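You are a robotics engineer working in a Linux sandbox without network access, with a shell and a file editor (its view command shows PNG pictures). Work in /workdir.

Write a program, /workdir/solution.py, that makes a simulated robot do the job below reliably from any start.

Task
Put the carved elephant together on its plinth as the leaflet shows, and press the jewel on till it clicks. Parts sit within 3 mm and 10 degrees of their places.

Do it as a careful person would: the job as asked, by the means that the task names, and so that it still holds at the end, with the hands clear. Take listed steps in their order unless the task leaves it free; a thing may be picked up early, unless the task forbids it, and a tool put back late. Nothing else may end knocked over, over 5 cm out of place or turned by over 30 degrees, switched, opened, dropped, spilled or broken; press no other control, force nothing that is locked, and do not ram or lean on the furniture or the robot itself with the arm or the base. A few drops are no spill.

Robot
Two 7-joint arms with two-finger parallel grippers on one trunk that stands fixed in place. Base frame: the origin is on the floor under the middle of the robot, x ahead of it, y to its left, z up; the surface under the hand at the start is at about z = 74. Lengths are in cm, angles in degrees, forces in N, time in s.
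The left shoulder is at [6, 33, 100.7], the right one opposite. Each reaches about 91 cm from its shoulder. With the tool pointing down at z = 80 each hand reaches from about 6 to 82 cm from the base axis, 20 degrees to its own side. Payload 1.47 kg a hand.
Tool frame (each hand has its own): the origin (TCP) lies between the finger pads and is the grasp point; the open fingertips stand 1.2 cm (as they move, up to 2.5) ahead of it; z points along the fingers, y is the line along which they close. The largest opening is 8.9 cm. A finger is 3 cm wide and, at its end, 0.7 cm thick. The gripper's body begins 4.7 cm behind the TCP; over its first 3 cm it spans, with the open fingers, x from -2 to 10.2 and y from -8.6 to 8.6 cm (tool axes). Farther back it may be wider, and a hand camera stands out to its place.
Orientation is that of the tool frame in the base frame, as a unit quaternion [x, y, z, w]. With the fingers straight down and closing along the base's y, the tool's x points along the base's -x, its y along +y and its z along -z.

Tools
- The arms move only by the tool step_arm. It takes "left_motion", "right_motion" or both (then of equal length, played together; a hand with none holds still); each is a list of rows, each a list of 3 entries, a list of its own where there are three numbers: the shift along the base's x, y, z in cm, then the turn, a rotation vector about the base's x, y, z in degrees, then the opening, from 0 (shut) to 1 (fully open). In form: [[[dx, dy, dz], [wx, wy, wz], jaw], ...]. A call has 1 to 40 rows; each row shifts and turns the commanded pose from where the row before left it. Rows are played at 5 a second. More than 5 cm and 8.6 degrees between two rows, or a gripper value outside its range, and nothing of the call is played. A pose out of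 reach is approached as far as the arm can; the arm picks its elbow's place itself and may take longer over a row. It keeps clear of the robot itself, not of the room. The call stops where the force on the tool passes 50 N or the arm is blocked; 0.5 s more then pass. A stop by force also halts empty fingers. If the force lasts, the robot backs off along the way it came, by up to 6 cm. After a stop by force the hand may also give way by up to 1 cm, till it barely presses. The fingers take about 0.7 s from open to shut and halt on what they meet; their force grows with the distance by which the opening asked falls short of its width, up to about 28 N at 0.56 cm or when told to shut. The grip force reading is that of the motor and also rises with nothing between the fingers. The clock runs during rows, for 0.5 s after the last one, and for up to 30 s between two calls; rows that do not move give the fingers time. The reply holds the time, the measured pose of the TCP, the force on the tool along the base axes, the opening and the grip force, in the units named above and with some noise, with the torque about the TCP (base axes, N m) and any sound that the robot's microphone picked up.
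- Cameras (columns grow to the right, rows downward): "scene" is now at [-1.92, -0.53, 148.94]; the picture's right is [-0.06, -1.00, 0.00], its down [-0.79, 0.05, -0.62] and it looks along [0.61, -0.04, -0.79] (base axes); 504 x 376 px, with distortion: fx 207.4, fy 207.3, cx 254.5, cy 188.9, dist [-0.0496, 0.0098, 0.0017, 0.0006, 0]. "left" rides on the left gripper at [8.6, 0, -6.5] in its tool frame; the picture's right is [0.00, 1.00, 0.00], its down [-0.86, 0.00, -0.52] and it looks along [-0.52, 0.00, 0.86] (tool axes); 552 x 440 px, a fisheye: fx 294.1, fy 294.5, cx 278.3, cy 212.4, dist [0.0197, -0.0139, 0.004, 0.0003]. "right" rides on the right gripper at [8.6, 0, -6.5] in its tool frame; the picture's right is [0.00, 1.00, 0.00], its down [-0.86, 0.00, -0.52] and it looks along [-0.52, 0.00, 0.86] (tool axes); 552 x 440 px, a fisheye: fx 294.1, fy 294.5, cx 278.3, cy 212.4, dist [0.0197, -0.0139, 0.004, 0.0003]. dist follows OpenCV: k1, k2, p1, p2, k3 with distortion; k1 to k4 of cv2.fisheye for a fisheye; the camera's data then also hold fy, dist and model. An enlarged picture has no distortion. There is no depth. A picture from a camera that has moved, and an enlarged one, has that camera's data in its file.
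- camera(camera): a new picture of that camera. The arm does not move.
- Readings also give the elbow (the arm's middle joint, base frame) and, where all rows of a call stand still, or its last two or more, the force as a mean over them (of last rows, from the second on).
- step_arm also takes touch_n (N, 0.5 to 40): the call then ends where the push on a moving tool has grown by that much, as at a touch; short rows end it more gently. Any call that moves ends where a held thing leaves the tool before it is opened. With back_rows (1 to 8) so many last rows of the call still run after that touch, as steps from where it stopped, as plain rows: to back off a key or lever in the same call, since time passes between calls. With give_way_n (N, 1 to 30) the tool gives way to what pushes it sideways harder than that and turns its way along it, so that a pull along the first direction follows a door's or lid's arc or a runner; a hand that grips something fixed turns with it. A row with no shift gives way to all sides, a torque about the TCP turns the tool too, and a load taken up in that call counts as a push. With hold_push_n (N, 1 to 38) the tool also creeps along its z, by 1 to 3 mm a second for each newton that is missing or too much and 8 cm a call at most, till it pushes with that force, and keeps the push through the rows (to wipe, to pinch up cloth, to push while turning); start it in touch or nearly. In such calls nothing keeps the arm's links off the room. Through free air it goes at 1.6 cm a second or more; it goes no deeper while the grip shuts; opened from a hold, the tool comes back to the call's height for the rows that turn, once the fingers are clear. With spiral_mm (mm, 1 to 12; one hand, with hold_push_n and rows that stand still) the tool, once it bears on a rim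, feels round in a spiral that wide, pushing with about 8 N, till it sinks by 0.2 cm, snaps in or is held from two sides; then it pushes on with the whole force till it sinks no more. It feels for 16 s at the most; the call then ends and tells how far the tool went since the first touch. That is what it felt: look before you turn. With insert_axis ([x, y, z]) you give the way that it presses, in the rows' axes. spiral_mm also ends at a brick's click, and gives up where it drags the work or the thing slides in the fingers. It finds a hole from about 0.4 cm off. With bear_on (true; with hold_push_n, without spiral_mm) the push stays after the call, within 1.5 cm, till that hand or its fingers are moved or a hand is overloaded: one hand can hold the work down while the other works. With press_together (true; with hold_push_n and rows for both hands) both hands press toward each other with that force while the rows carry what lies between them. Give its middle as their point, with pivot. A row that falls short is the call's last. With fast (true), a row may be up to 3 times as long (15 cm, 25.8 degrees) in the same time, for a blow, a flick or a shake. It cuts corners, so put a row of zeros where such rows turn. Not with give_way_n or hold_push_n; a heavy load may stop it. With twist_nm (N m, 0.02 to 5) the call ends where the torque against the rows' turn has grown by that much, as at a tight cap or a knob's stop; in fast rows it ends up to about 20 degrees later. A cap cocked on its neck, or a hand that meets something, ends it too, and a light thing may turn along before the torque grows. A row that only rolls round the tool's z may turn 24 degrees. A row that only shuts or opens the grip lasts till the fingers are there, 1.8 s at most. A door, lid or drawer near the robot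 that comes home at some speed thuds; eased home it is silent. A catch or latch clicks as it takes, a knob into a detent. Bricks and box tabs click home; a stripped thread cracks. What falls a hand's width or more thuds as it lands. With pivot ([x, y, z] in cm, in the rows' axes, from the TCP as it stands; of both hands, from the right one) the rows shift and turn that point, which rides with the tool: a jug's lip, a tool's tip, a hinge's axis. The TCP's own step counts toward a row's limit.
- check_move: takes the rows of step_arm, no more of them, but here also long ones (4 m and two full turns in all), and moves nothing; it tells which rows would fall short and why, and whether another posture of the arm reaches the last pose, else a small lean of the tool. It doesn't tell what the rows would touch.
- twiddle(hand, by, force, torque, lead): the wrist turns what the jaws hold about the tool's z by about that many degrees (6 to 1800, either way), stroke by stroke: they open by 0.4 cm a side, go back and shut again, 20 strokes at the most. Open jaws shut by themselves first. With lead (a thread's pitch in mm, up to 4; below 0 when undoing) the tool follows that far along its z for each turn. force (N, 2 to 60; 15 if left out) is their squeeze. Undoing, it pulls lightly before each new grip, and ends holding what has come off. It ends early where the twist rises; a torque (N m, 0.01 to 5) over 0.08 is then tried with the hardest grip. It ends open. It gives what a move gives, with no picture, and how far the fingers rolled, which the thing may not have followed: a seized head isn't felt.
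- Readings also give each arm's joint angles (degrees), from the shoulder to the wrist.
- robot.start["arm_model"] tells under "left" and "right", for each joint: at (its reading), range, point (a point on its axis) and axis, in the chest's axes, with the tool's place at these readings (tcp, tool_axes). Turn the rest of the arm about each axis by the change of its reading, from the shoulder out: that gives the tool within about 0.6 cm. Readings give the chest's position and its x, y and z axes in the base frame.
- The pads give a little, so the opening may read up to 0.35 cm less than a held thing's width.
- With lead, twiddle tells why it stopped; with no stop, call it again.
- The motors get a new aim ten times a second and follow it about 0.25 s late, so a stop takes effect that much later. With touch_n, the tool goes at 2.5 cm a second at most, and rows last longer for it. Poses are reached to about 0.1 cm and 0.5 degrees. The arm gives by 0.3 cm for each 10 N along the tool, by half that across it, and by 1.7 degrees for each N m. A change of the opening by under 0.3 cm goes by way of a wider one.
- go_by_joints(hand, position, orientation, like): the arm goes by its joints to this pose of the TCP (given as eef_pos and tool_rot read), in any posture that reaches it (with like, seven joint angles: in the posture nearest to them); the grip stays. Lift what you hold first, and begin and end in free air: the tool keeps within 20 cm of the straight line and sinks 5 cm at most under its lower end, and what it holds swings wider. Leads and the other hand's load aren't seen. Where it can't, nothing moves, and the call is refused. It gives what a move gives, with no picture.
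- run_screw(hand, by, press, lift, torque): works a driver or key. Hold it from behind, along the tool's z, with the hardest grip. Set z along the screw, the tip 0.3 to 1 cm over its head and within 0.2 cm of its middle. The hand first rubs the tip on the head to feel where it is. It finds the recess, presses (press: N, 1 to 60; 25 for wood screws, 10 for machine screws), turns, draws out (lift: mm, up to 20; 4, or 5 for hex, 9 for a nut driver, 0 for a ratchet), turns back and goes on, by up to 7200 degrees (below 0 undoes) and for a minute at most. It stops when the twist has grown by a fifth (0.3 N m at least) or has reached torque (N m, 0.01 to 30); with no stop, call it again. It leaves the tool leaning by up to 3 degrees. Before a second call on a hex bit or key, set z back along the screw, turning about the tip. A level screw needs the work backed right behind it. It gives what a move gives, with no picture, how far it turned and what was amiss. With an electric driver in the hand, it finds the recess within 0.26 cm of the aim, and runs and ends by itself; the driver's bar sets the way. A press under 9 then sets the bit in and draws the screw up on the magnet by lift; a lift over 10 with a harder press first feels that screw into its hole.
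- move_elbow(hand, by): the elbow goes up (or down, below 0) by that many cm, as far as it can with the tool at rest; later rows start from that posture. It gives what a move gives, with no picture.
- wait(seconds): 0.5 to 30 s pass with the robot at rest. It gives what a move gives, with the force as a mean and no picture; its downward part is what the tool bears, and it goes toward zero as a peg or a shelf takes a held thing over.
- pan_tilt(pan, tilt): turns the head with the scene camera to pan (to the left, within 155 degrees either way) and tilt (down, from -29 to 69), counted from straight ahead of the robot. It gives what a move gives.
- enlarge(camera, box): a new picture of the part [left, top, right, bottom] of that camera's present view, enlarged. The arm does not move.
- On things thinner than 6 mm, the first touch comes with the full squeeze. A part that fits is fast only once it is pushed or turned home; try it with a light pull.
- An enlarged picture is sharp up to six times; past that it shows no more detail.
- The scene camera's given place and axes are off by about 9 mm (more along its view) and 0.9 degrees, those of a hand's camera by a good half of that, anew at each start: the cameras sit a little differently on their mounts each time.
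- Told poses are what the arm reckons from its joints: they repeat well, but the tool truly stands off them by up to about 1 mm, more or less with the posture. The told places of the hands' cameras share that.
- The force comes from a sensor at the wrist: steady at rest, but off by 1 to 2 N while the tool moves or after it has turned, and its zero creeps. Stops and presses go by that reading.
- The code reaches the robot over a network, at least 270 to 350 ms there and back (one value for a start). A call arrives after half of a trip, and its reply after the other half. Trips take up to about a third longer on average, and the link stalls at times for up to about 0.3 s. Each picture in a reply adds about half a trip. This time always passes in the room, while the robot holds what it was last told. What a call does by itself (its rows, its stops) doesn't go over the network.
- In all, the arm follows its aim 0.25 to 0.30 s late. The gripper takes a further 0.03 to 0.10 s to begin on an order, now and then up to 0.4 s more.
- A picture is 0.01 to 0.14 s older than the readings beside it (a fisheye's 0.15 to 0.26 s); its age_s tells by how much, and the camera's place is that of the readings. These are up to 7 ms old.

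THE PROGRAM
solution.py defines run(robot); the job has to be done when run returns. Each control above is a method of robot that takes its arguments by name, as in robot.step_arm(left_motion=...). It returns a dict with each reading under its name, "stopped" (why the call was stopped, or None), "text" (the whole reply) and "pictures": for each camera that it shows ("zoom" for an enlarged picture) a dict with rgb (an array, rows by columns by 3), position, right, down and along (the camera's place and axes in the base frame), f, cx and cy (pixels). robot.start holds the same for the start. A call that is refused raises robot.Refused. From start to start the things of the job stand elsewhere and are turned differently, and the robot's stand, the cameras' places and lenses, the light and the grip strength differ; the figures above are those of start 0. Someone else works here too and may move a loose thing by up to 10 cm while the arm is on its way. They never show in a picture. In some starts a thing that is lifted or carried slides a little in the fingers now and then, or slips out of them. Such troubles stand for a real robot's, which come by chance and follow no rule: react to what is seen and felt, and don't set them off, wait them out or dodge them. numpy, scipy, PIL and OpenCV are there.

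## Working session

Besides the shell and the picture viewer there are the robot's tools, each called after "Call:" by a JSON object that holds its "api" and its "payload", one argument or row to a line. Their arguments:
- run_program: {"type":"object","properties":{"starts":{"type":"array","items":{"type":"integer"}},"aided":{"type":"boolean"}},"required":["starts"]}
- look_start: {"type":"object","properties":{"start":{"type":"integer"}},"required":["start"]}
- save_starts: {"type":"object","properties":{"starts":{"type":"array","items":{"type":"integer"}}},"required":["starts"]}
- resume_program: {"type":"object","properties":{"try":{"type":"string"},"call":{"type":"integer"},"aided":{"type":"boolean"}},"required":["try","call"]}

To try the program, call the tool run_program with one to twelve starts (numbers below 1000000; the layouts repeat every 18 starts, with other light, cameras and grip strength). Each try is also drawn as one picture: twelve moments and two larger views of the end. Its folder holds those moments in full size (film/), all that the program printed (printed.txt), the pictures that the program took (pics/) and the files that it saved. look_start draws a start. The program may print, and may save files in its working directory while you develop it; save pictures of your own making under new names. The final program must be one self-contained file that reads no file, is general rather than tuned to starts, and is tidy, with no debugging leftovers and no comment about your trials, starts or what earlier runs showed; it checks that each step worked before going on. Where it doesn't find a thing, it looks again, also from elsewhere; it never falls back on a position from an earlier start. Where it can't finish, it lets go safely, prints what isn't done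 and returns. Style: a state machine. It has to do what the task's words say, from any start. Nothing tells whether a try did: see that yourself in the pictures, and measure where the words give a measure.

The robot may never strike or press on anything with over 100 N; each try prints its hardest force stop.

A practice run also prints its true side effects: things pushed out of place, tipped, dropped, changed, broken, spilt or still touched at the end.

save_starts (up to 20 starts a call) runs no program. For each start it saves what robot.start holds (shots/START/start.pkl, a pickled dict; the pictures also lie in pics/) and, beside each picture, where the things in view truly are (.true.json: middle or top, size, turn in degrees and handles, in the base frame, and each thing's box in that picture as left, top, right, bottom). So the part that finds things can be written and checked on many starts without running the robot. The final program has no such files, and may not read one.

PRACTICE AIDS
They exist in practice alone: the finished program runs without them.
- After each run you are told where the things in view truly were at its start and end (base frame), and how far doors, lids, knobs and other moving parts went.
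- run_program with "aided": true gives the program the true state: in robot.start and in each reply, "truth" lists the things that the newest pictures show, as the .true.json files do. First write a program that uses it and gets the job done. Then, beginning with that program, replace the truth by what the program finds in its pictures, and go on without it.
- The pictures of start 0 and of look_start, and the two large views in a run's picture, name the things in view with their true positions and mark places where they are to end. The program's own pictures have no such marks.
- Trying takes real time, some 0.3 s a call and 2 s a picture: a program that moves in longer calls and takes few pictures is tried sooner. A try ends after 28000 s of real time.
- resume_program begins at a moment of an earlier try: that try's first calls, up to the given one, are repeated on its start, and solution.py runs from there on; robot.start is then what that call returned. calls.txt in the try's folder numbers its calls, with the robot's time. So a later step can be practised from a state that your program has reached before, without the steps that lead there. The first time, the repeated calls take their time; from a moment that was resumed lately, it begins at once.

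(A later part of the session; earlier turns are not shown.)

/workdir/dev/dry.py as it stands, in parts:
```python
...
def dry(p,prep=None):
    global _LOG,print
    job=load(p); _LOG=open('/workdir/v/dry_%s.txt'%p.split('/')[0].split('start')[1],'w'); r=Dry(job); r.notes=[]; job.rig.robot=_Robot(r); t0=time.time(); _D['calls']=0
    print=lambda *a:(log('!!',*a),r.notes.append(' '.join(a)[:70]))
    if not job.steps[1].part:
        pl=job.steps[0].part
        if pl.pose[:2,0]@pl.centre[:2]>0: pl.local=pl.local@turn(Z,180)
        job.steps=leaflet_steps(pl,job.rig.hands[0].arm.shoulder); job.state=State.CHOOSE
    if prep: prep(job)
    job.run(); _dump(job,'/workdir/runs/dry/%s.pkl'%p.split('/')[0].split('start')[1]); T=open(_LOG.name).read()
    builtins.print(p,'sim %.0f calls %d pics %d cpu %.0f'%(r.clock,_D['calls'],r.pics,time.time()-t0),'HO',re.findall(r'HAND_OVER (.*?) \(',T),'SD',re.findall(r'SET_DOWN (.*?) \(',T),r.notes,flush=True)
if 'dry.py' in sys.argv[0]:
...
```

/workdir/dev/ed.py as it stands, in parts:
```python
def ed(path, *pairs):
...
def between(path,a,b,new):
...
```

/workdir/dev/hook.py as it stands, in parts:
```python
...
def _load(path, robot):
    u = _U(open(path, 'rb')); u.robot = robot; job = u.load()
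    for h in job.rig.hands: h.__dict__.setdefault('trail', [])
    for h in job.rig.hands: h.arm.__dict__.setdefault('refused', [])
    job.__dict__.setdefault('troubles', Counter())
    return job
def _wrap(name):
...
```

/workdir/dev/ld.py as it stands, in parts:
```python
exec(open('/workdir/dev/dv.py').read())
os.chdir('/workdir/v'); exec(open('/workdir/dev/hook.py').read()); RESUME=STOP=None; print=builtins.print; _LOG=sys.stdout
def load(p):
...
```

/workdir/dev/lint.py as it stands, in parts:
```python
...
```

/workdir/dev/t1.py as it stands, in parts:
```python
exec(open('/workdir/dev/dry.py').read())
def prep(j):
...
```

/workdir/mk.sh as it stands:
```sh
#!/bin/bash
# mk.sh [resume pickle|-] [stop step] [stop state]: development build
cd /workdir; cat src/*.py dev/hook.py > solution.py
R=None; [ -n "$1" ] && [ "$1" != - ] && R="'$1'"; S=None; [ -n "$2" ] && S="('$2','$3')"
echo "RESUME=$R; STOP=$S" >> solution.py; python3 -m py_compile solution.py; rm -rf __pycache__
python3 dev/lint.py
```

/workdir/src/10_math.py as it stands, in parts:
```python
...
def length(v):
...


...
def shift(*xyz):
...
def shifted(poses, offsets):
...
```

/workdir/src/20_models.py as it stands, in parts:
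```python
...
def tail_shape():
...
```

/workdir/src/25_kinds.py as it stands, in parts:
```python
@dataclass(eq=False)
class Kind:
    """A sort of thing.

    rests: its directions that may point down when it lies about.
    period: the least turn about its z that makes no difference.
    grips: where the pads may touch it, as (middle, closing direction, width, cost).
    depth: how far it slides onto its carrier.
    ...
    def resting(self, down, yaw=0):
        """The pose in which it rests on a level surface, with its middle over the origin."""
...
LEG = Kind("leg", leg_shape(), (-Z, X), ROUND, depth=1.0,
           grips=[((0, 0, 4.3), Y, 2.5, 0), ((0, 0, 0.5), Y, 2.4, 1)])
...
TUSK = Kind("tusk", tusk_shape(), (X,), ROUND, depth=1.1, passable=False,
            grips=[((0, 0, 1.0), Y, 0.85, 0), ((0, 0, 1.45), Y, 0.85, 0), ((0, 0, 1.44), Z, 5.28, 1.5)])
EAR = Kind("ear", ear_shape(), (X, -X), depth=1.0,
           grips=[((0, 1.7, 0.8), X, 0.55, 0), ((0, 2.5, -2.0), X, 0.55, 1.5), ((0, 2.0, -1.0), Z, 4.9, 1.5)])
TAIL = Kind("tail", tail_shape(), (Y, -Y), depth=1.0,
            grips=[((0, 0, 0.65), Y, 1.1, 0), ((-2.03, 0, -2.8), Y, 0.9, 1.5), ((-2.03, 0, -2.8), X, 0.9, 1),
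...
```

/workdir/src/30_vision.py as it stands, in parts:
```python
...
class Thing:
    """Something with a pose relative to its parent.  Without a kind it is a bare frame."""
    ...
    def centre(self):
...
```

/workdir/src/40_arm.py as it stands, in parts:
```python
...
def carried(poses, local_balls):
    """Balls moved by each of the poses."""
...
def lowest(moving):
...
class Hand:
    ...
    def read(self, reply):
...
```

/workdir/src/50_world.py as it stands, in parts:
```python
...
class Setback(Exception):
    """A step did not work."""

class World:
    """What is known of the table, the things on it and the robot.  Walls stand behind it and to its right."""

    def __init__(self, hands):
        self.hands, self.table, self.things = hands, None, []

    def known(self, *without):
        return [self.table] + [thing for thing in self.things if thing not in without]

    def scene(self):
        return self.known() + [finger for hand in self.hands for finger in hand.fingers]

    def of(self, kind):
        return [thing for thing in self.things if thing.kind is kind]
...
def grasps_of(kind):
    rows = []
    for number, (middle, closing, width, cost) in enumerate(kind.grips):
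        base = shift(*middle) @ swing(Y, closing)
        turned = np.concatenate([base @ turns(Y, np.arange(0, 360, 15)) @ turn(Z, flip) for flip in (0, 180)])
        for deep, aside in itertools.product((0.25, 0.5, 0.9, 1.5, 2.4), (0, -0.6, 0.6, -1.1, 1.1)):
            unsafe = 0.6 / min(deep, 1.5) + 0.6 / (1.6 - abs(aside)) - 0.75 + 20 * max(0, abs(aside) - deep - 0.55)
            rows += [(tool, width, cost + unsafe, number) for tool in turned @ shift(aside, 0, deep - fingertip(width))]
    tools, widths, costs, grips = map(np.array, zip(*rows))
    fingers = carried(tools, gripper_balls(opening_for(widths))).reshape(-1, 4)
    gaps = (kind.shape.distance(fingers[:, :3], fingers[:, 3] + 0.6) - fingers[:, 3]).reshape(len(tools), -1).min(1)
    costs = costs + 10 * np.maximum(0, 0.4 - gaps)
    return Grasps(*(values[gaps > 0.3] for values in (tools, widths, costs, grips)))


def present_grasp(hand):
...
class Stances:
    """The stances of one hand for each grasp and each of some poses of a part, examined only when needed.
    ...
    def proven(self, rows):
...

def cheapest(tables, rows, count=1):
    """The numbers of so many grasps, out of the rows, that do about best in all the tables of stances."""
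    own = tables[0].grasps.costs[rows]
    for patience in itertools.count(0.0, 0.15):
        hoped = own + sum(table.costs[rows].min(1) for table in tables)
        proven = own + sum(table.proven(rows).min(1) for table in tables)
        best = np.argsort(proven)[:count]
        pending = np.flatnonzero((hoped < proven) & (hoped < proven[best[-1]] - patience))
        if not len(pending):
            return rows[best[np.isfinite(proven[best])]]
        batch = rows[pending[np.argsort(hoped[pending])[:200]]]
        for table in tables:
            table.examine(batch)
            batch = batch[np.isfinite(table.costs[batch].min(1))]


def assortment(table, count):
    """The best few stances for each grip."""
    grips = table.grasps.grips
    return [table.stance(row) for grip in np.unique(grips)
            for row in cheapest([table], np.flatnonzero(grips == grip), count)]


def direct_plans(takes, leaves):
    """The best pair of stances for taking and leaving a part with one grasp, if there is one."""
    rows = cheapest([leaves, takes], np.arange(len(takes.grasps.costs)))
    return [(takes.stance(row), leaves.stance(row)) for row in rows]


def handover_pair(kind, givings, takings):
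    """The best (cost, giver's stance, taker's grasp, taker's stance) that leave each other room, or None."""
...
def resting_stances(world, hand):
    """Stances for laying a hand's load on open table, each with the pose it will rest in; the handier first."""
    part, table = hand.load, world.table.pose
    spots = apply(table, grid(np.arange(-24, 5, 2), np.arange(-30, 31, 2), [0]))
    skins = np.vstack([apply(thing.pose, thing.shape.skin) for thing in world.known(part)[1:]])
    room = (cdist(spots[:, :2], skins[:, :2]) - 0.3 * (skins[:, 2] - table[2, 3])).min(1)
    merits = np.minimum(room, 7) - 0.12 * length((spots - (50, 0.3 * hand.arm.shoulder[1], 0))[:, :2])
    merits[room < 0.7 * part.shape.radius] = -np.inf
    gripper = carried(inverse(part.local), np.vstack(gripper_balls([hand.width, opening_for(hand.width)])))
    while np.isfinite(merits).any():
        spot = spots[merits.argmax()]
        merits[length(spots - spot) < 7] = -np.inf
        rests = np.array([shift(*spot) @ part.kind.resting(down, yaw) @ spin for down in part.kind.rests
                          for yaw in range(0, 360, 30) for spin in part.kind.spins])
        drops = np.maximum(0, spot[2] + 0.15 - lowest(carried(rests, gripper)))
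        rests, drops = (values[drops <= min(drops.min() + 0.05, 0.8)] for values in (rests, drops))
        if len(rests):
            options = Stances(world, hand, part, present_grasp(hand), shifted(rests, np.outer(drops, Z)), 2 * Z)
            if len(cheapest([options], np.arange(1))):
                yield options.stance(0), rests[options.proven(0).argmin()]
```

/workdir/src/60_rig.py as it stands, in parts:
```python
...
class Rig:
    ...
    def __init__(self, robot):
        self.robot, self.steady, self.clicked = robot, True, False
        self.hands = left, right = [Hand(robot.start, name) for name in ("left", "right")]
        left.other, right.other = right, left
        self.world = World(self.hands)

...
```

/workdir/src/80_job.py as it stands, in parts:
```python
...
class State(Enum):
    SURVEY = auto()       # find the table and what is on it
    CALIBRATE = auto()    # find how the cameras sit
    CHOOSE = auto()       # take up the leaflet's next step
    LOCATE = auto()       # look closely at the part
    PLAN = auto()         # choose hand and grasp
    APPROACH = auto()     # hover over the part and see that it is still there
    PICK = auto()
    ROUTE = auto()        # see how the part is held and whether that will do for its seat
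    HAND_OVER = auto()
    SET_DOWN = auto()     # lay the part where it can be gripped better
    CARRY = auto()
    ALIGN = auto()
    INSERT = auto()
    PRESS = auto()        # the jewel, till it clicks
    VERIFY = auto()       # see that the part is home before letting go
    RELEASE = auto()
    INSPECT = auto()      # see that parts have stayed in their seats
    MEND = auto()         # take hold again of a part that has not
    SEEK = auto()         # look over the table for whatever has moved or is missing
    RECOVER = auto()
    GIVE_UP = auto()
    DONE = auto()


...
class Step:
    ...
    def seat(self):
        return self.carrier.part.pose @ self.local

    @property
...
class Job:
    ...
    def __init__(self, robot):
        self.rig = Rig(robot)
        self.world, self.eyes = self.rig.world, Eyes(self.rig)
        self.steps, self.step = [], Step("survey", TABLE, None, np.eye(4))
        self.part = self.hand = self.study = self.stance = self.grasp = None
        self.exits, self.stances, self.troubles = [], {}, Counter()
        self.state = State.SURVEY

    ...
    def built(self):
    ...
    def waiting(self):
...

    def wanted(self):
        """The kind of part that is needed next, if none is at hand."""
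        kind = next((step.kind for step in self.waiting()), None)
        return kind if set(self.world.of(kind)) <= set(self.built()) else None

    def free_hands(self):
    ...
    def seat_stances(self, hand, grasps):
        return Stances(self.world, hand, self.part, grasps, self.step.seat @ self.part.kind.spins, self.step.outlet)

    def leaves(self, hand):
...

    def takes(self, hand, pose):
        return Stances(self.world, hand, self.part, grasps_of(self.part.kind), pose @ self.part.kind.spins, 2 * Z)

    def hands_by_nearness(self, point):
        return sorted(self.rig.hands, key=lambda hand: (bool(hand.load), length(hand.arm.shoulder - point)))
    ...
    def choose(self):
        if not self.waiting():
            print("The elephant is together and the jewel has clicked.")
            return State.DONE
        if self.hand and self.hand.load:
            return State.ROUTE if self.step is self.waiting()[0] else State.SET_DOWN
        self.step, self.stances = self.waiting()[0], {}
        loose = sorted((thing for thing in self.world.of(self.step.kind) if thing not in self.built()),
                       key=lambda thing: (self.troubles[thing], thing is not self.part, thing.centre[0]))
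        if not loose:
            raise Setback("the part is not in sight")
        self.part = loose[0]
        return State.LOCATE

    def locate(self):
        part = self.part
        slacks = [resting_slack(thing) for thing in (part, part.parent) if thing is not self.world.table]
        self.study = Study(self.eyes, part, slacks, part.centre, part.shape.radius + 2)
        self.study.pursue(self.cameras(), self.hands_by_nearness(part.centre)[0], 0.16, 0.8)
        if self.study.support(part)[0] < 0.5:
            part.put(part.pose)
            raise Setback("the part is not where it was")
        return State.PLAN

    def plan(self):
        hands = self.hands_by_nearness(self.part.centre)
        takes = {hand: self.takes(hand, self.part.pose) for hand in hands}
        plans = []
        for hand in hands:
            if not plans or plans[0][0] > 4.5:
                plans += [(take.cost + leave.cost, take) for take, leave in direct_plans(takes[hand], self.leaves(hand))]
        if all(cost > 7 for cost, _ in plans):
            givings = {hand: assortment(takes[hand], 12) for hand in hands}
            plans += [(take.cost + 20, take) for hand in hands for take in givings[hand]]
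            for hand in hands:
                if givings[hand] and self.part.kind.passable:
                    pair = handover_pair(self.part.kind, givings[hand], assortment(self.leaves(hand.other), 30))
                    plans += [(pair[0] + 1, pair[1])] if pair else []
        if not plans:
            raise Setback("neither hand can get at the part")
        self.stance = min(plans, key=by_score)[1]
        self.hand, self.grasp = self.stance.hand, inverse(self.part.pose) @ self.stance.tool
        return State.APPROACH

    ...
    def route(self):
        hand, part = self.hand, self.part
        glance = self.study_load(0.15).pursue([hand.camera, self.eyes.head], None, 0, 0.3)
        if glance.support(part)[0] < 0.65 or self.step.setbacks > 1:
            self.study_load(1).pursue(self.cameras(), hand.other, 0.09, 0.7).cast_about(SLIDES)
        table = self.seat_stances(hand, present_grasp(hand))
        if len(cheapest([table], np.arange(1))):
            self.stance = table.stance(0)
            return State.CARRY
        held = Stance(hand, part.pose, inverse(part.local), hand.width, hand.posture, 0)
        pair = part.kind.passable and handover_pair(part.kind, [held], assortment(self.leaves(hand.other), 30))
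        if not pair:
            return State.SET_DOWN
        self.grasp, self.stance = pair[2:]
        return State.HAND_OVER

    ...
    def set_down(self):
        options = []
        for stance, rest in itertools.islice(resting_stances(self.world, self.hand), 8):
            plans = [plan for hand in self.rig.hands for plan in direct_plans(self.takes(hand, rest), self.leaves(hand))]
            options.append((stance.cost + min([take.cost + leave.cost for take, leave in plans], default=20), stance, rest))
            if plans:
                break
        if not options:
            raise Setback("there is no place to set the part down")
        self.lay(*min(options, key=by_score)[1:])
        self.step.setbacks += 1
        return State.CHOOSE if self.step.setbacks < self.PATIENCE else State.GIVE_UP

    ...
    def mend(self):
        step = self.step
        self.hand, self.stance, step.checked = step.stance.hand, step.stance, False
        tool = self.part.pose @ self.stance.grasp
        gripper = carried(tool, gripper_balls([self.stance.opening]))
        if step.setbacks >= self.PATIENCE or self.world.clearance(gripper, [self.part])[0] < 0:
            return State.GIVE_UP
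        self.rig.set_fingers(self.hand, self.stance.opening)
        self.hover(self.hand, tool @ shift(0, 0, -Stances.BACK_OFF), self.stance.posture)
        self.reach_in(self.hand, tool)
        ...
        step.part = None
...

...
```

View /workdir/v/a.png

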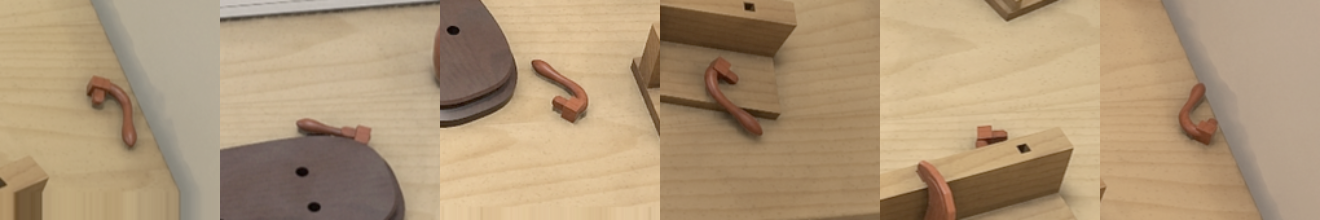

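```bash
cd /workdir; export OMP_NUM_THREADS=1 OPENBLAS_NUM_THREADS=1; python3 - <<'E'
exec(open('dev/ed.py').read())
ed('src/25_kinds.py','''            grips=[((0, 0, 1.0), Y, 0.85, 0), ((0, 0, 1.45), Y, 0.85, 0), ((0, 0, 1.44), Z, 5.28, 1.5)])''',
'''            grips=[((0, 0, 1.0), Y, 0.85, 0), ((0, 0, 1.45), Y, 0.85, 0), ((0, 0, 1.85), Y, 0.8, 0.5),
                   ((0, 0, 2.3), Y, 0.75, 1.5), ((0, 0, 1.44), Z, 5.28, 1.5)])''',
'tail_shape(), (Y, -Y),','tail_shape(), (Y, -Y, 0.15 * Z - X),')
ed('src/50_world.py','''class World:
    """What is known of the table, the things on it and the robot.  Walls stand behind it and to its right."""

    def __init__(self, hands):
        self.hands, self.table, self.things = hands, None, []
''','''@dataclass
class World:
    """What is known of the table, the things on it and the robot.  Walls stand behind it and to its right."""
    hands: list
    table: Thing
    things: list
''','(0.25, 0.5, 0.9, 1.5, 2.4)','(0.25, 0.38, 0.6, 0.9, 1.5, 2.4)')
ed('src/60_rig.py','World(self.hands)','World(self.hands, None, [])')
between('src/50_world.py','        rests = np.array([shift(*spot)',None,'''        for quarter in (0, 180, 90, 270):
            rests = np.array([shift(*spot) @ part.kind.resting(down, quarter + yaw) @ spin for down in part.kind.rests
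                              for yaw in (0, -30, 30) for spin in part.kind.spins])
            drops = np.maximum(0, spot[2] + 0.15 - lowest(carried(rests, gripper)))
            rests, drops = (values[drops <= min(drops.min() + 0.05, 0.8)] for values in (rests, drops))
            if len(rests):
                options = Stances(world, hand, part, present_grasp(hand), shifted(rests, np.outer(drops, Z)), 2 * Z)
                if len(cheapest([options])):
                    yield options.stance(0), rests[options.proven(0).argmin()]


''')
ed('src/50_world.py','''def cheapest(tables, rows, count=1):
    """The numbers of so many grasps, out of the rows, that do about best in all the tables of stances."""
''','''def cheapest(tables, grip=None, count=1):
    """The numbers of so many grasps, of one grip or of any, that do about best in all the tables of stances."""
    rows = np.flatnonzero((tables[0].grasps.grips == grip) | (grip is None))
''','''    grips = table.grasps.grips
    return [table.stance(row) for grip in np.unique(grips)
            for row in cheapest([table], np.flatnonzero(grips == grip), count)]
''','''    return [table.stance(row) for grip in np.unique(table.grasps.grips) for row in cheapest([table], grip, count)]
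''','''    rows = cheapest([leaves, takes], np.arange(len(takes.grasps.costs)))
    return [(takes.stance(row), leaves.stance(row)) for row in rows]
''','''    return [(takes.stance(row), leaves.stance(row)) for row in cheapest([leaves, takes])]
''')
ed('src/80_job.py','len(cheapest([table], np.arange(1)))','len(cheapest([table]))',
'''        return self.carrier.part.pose @ self.local
''','''        return (self.carrier.part.pose if self.carrier.part else self.carrier.seat) @ self.local
''',
'''    CHOOSE = auto()       # take up the leaflet's next step
''','''    CHOOSE = auto()       # take up the leaflet's next step, or first clear away a part that it would hem in
''',
'''    def wanted(self):
        """The kind of part that is needed next, if none is at hand."""
        kind = next((step.kind for step in self.waiting()), None)
        return kind if set(self.world.of(kind)) <= set(self.built()) else None
''','''    def loose(self, kind):
        """The parts of a kind that lie about, in the order in which they are tried."""
        return sorted((thing for thing in self.world.of(kind) if thing not in self.built()),
                      key=lambda thing: (self.troubles[thing], thing is not self.part, thing.centre[0]))

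    def wanted(self):
        """The kind of part that is needed next, if none is at hand."""
        return next((step.kind for step in self.waiting()[:1] if not self.loose(step.kind)), None)

    def is_due(self):
        return self.step is self.waiting()[0]

    def world_at(self, step):
        """The world with the elephant built up to a step."""
        earlier = itertools.takewhile(lambda other: other is not step, self.steps)
        coming = [Thing(other.kind, other.seat) for other in earlier if not other.part]
        return replace(self.world, things=self.world.things + coming)

    def effort(self, world, part):
        """The cost of the easiest way to pick a part up."""
        tables = [taking_stances(world, hand, part, part.pose) for hand in self.rig.hands]
        return min([table.stance(row).cost for table in tables for row in cheapest([table])], default=np.inf)

    def hemmed_in(self):
        """The steps and their parts that will be much harder to get at when they are due than they are now."""
        for step in self.waiting():
            for part in self.loose(step.kind):
                if part not in self.accessible and self.troubles[part] < 3:
                    near = length(part.centre - self.steps[0].part.centre) < 24
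                    effort = self.effort(self.world_at(step), part) if near else 0
                    if effort < 5:
                        self.accessible.add(part)
                    elif effort > self.effort(self.world, part) + 2:
                        yield step, part
''',
'''        self.exits, self.stances, self.troubles = [], {}, Counter()
''','''        self.exits, self.stances, self.troubles, self.accessible = [], {}, Counter(), set()
''',
'''        return Stances(self.world, hand, self.part, grasps, self.step.seat @ self.part.kind.spins, self.step.outlet)
''','''        step = self.step
        return Stances(self.world_at(step), hand, self.part, grasps, step.seat @ step.kind.spins, step.outlet)
''',
'''    def takes(self, hand, pose):
        return Stances(self.world, hand, self.part, grasps_of(self.part.kind), pose @ self.part.kind.spins, 2 * Z)

''','')
between('src/80_job.py','        if self.hand and self.hand.load:\n            return State.ROUTE if','    def locate','''        if self.hand and self.hand.load:
            return State.ROUTE
        self.step, self.stances = self.waiting()[0], {}
        if self.wanted():
            raise Setback("the part is not in sight")
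        self.part = self.loose(self.step.kind)[0]
        if self.step.kind is not LEG:
            self.step, self.part = next(self.hemmed_in(), (self.step, self.part))
        return State.LOCATE

''')
between('src/80_job.py','        takes = {hand: self.takes','        if not plans:\n            raise','''        takes = {hand: taking_stances(self.world, hand, self.part, self.part.pose) for hand in hands}
        plans = []
        for hand in hands:
            if self.is_due() and all(cost > 4.5 for cost, _ in plans):
                plans += direct_plans(takes[hand], self.leaves(hand))
        if all(cost > 7 for cost, _ in plans):
            for hand in hands:
                givings = assortment(takes[hand], 12)
                plans += [(take.cost + 20, take) for take in givings]
                if givings and self.part.kind.passable and self.is_due():
                    pair = handover_pair(self.part.kind, givings, assortment(self.leaves(hand.other), 30))
                    plans += [(pair[0] + 1, pair[1])] if pair else []
''')
ed('src/80_job.py','''        table = self.seat_stances(hand, present_grasp(hand))
''','''        if not self.is_due():
            return State.SET_DOWN
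        table = self.seat_stances(hand, present_grasp(hand))
''')
between('src/80_job.py','        options = []\n        for stance, rest','        if not options:','''        options, world = [], self.world_at(self.step)
        for stance, rest in itertools.islice(resting_stances(world, self.hand), 12):
            costs = [cost for hand in self.rig.hands
                     for cost, _ in direct_plans(taking_stances(world, hand, self.part, rest), self.leaves(hand))]
            options.append((stance.cost + min(costs, default=30), stance, rest))
            if min(options, key=by_score)[0] < 6 + len(options):
                break
''')
ed('src/50_world.py','''    """The best pair of stances for taking and leaving a part with one grasp, if there is one."""
    return [(takes.stance(row), leaves.stance(row)) for row in cheapest([leaves, takes])]
''','''    """The cost and the first stance of the best way, if any, to take and leave a part with one grasp."""
    return [(takes.stance(row).cost + leaves.stance(row).cost, takes.stance(row)) for row in cheapest([leaves, takes])]
''','''def cheapest(''','''def taking_stances(world, hand, part, pose):
    return Stances(world, hand, part, grasps_of(part.kind), pose @ part.kind.spins, 2 * Z)


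def cheapest(''')
ed('dev/hook.py',"    job.__dict__.setdefault('troubles', Counter())\n","    job.__dict__.setdefault('troubles', Counter()); job.__dict__.setdefault('accessible', set())\n")
ed('dev/dry.py',"r.notes,flush=True)","dict(Counter(r.notes)),'costs',[c for c in re.findall(r'stance \\w+ cost (\\S+)',T) if float(c)>4],flush=True)")
E
cat v/pk.txt | xargs -P2 -I{} sh -c 'python3 dev/dry.py {} 2>&1 | tail -3 | cut -c1-600'
```

```text
019_start1/s0048_CHOOSE sim 827 calls 765 pics 360 cpu 153 HO ['tail'] SD ['jewel', 'left tusk', 'right tusk', 'tail'] {'The elephant is together and the jewel has clicked.': 1} costs ['12.5', '12.5']
019_start0/s0048_CHOOSE sim 802 calls 763 pics 363 cpu 170 HO ['tail'] SD ['left tusk', 'right tusk', 'tail'] {'The elephant is together and the jewel has clicked.': 1} costs ['4.4', '4.4', '4.6', '4.6', '4.2', '5.4', '5.4']
019_start3/s0048_CHOOSE sim 821 calls 767 pics 358 cpu 132 HO ['tail'] SD ['saddle', 'left tusk', 'right tusk', 'tail'] {'The elephant is together and the jewel has clicked.': 1} costs ['4.4', '4.4', '5.3', '4.6', '4.6', '4.3', '5.9', '5.9']
019_start2/s0048_CHOOSE sim 754 calls 713 pics 344 cpu 154 HO ['tail'] SD ['left tusk', 'right tusk'] {'The elephant is together and the jewel has clicked.': 1} costs ['4.3', '7.2']
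019_start4/s0048_CHOOSE sim 650 calls 613 pics 286 cpu 94 HO [] SD ['left tusk', 'right tusk'] {'tail: neither hand can get at the part': 6, 'Not done: tail, cup, jewel': 1} costs ['11.2', '11.2', '5.6', '5.6', '7.6']
019_start5/s0049_CHOOSE sim 760 calls 727 pics 347 cpu 113 HO ['tail'] SD ['tail', 'left tusk', 'right tusk'] {'The elephant is together and the jewel has clicked.': 1} costs ['5.0', '5.0', '4.5', '4.5', '4.2', '4.8', '4.8']
```

```bash
cd /workdir; ./mk.sh; df -h /workdir | tail -1; du -sh runs
```

```text
/dev/vda        252G  3.0G   79G   4% /
1.5G	runs
```

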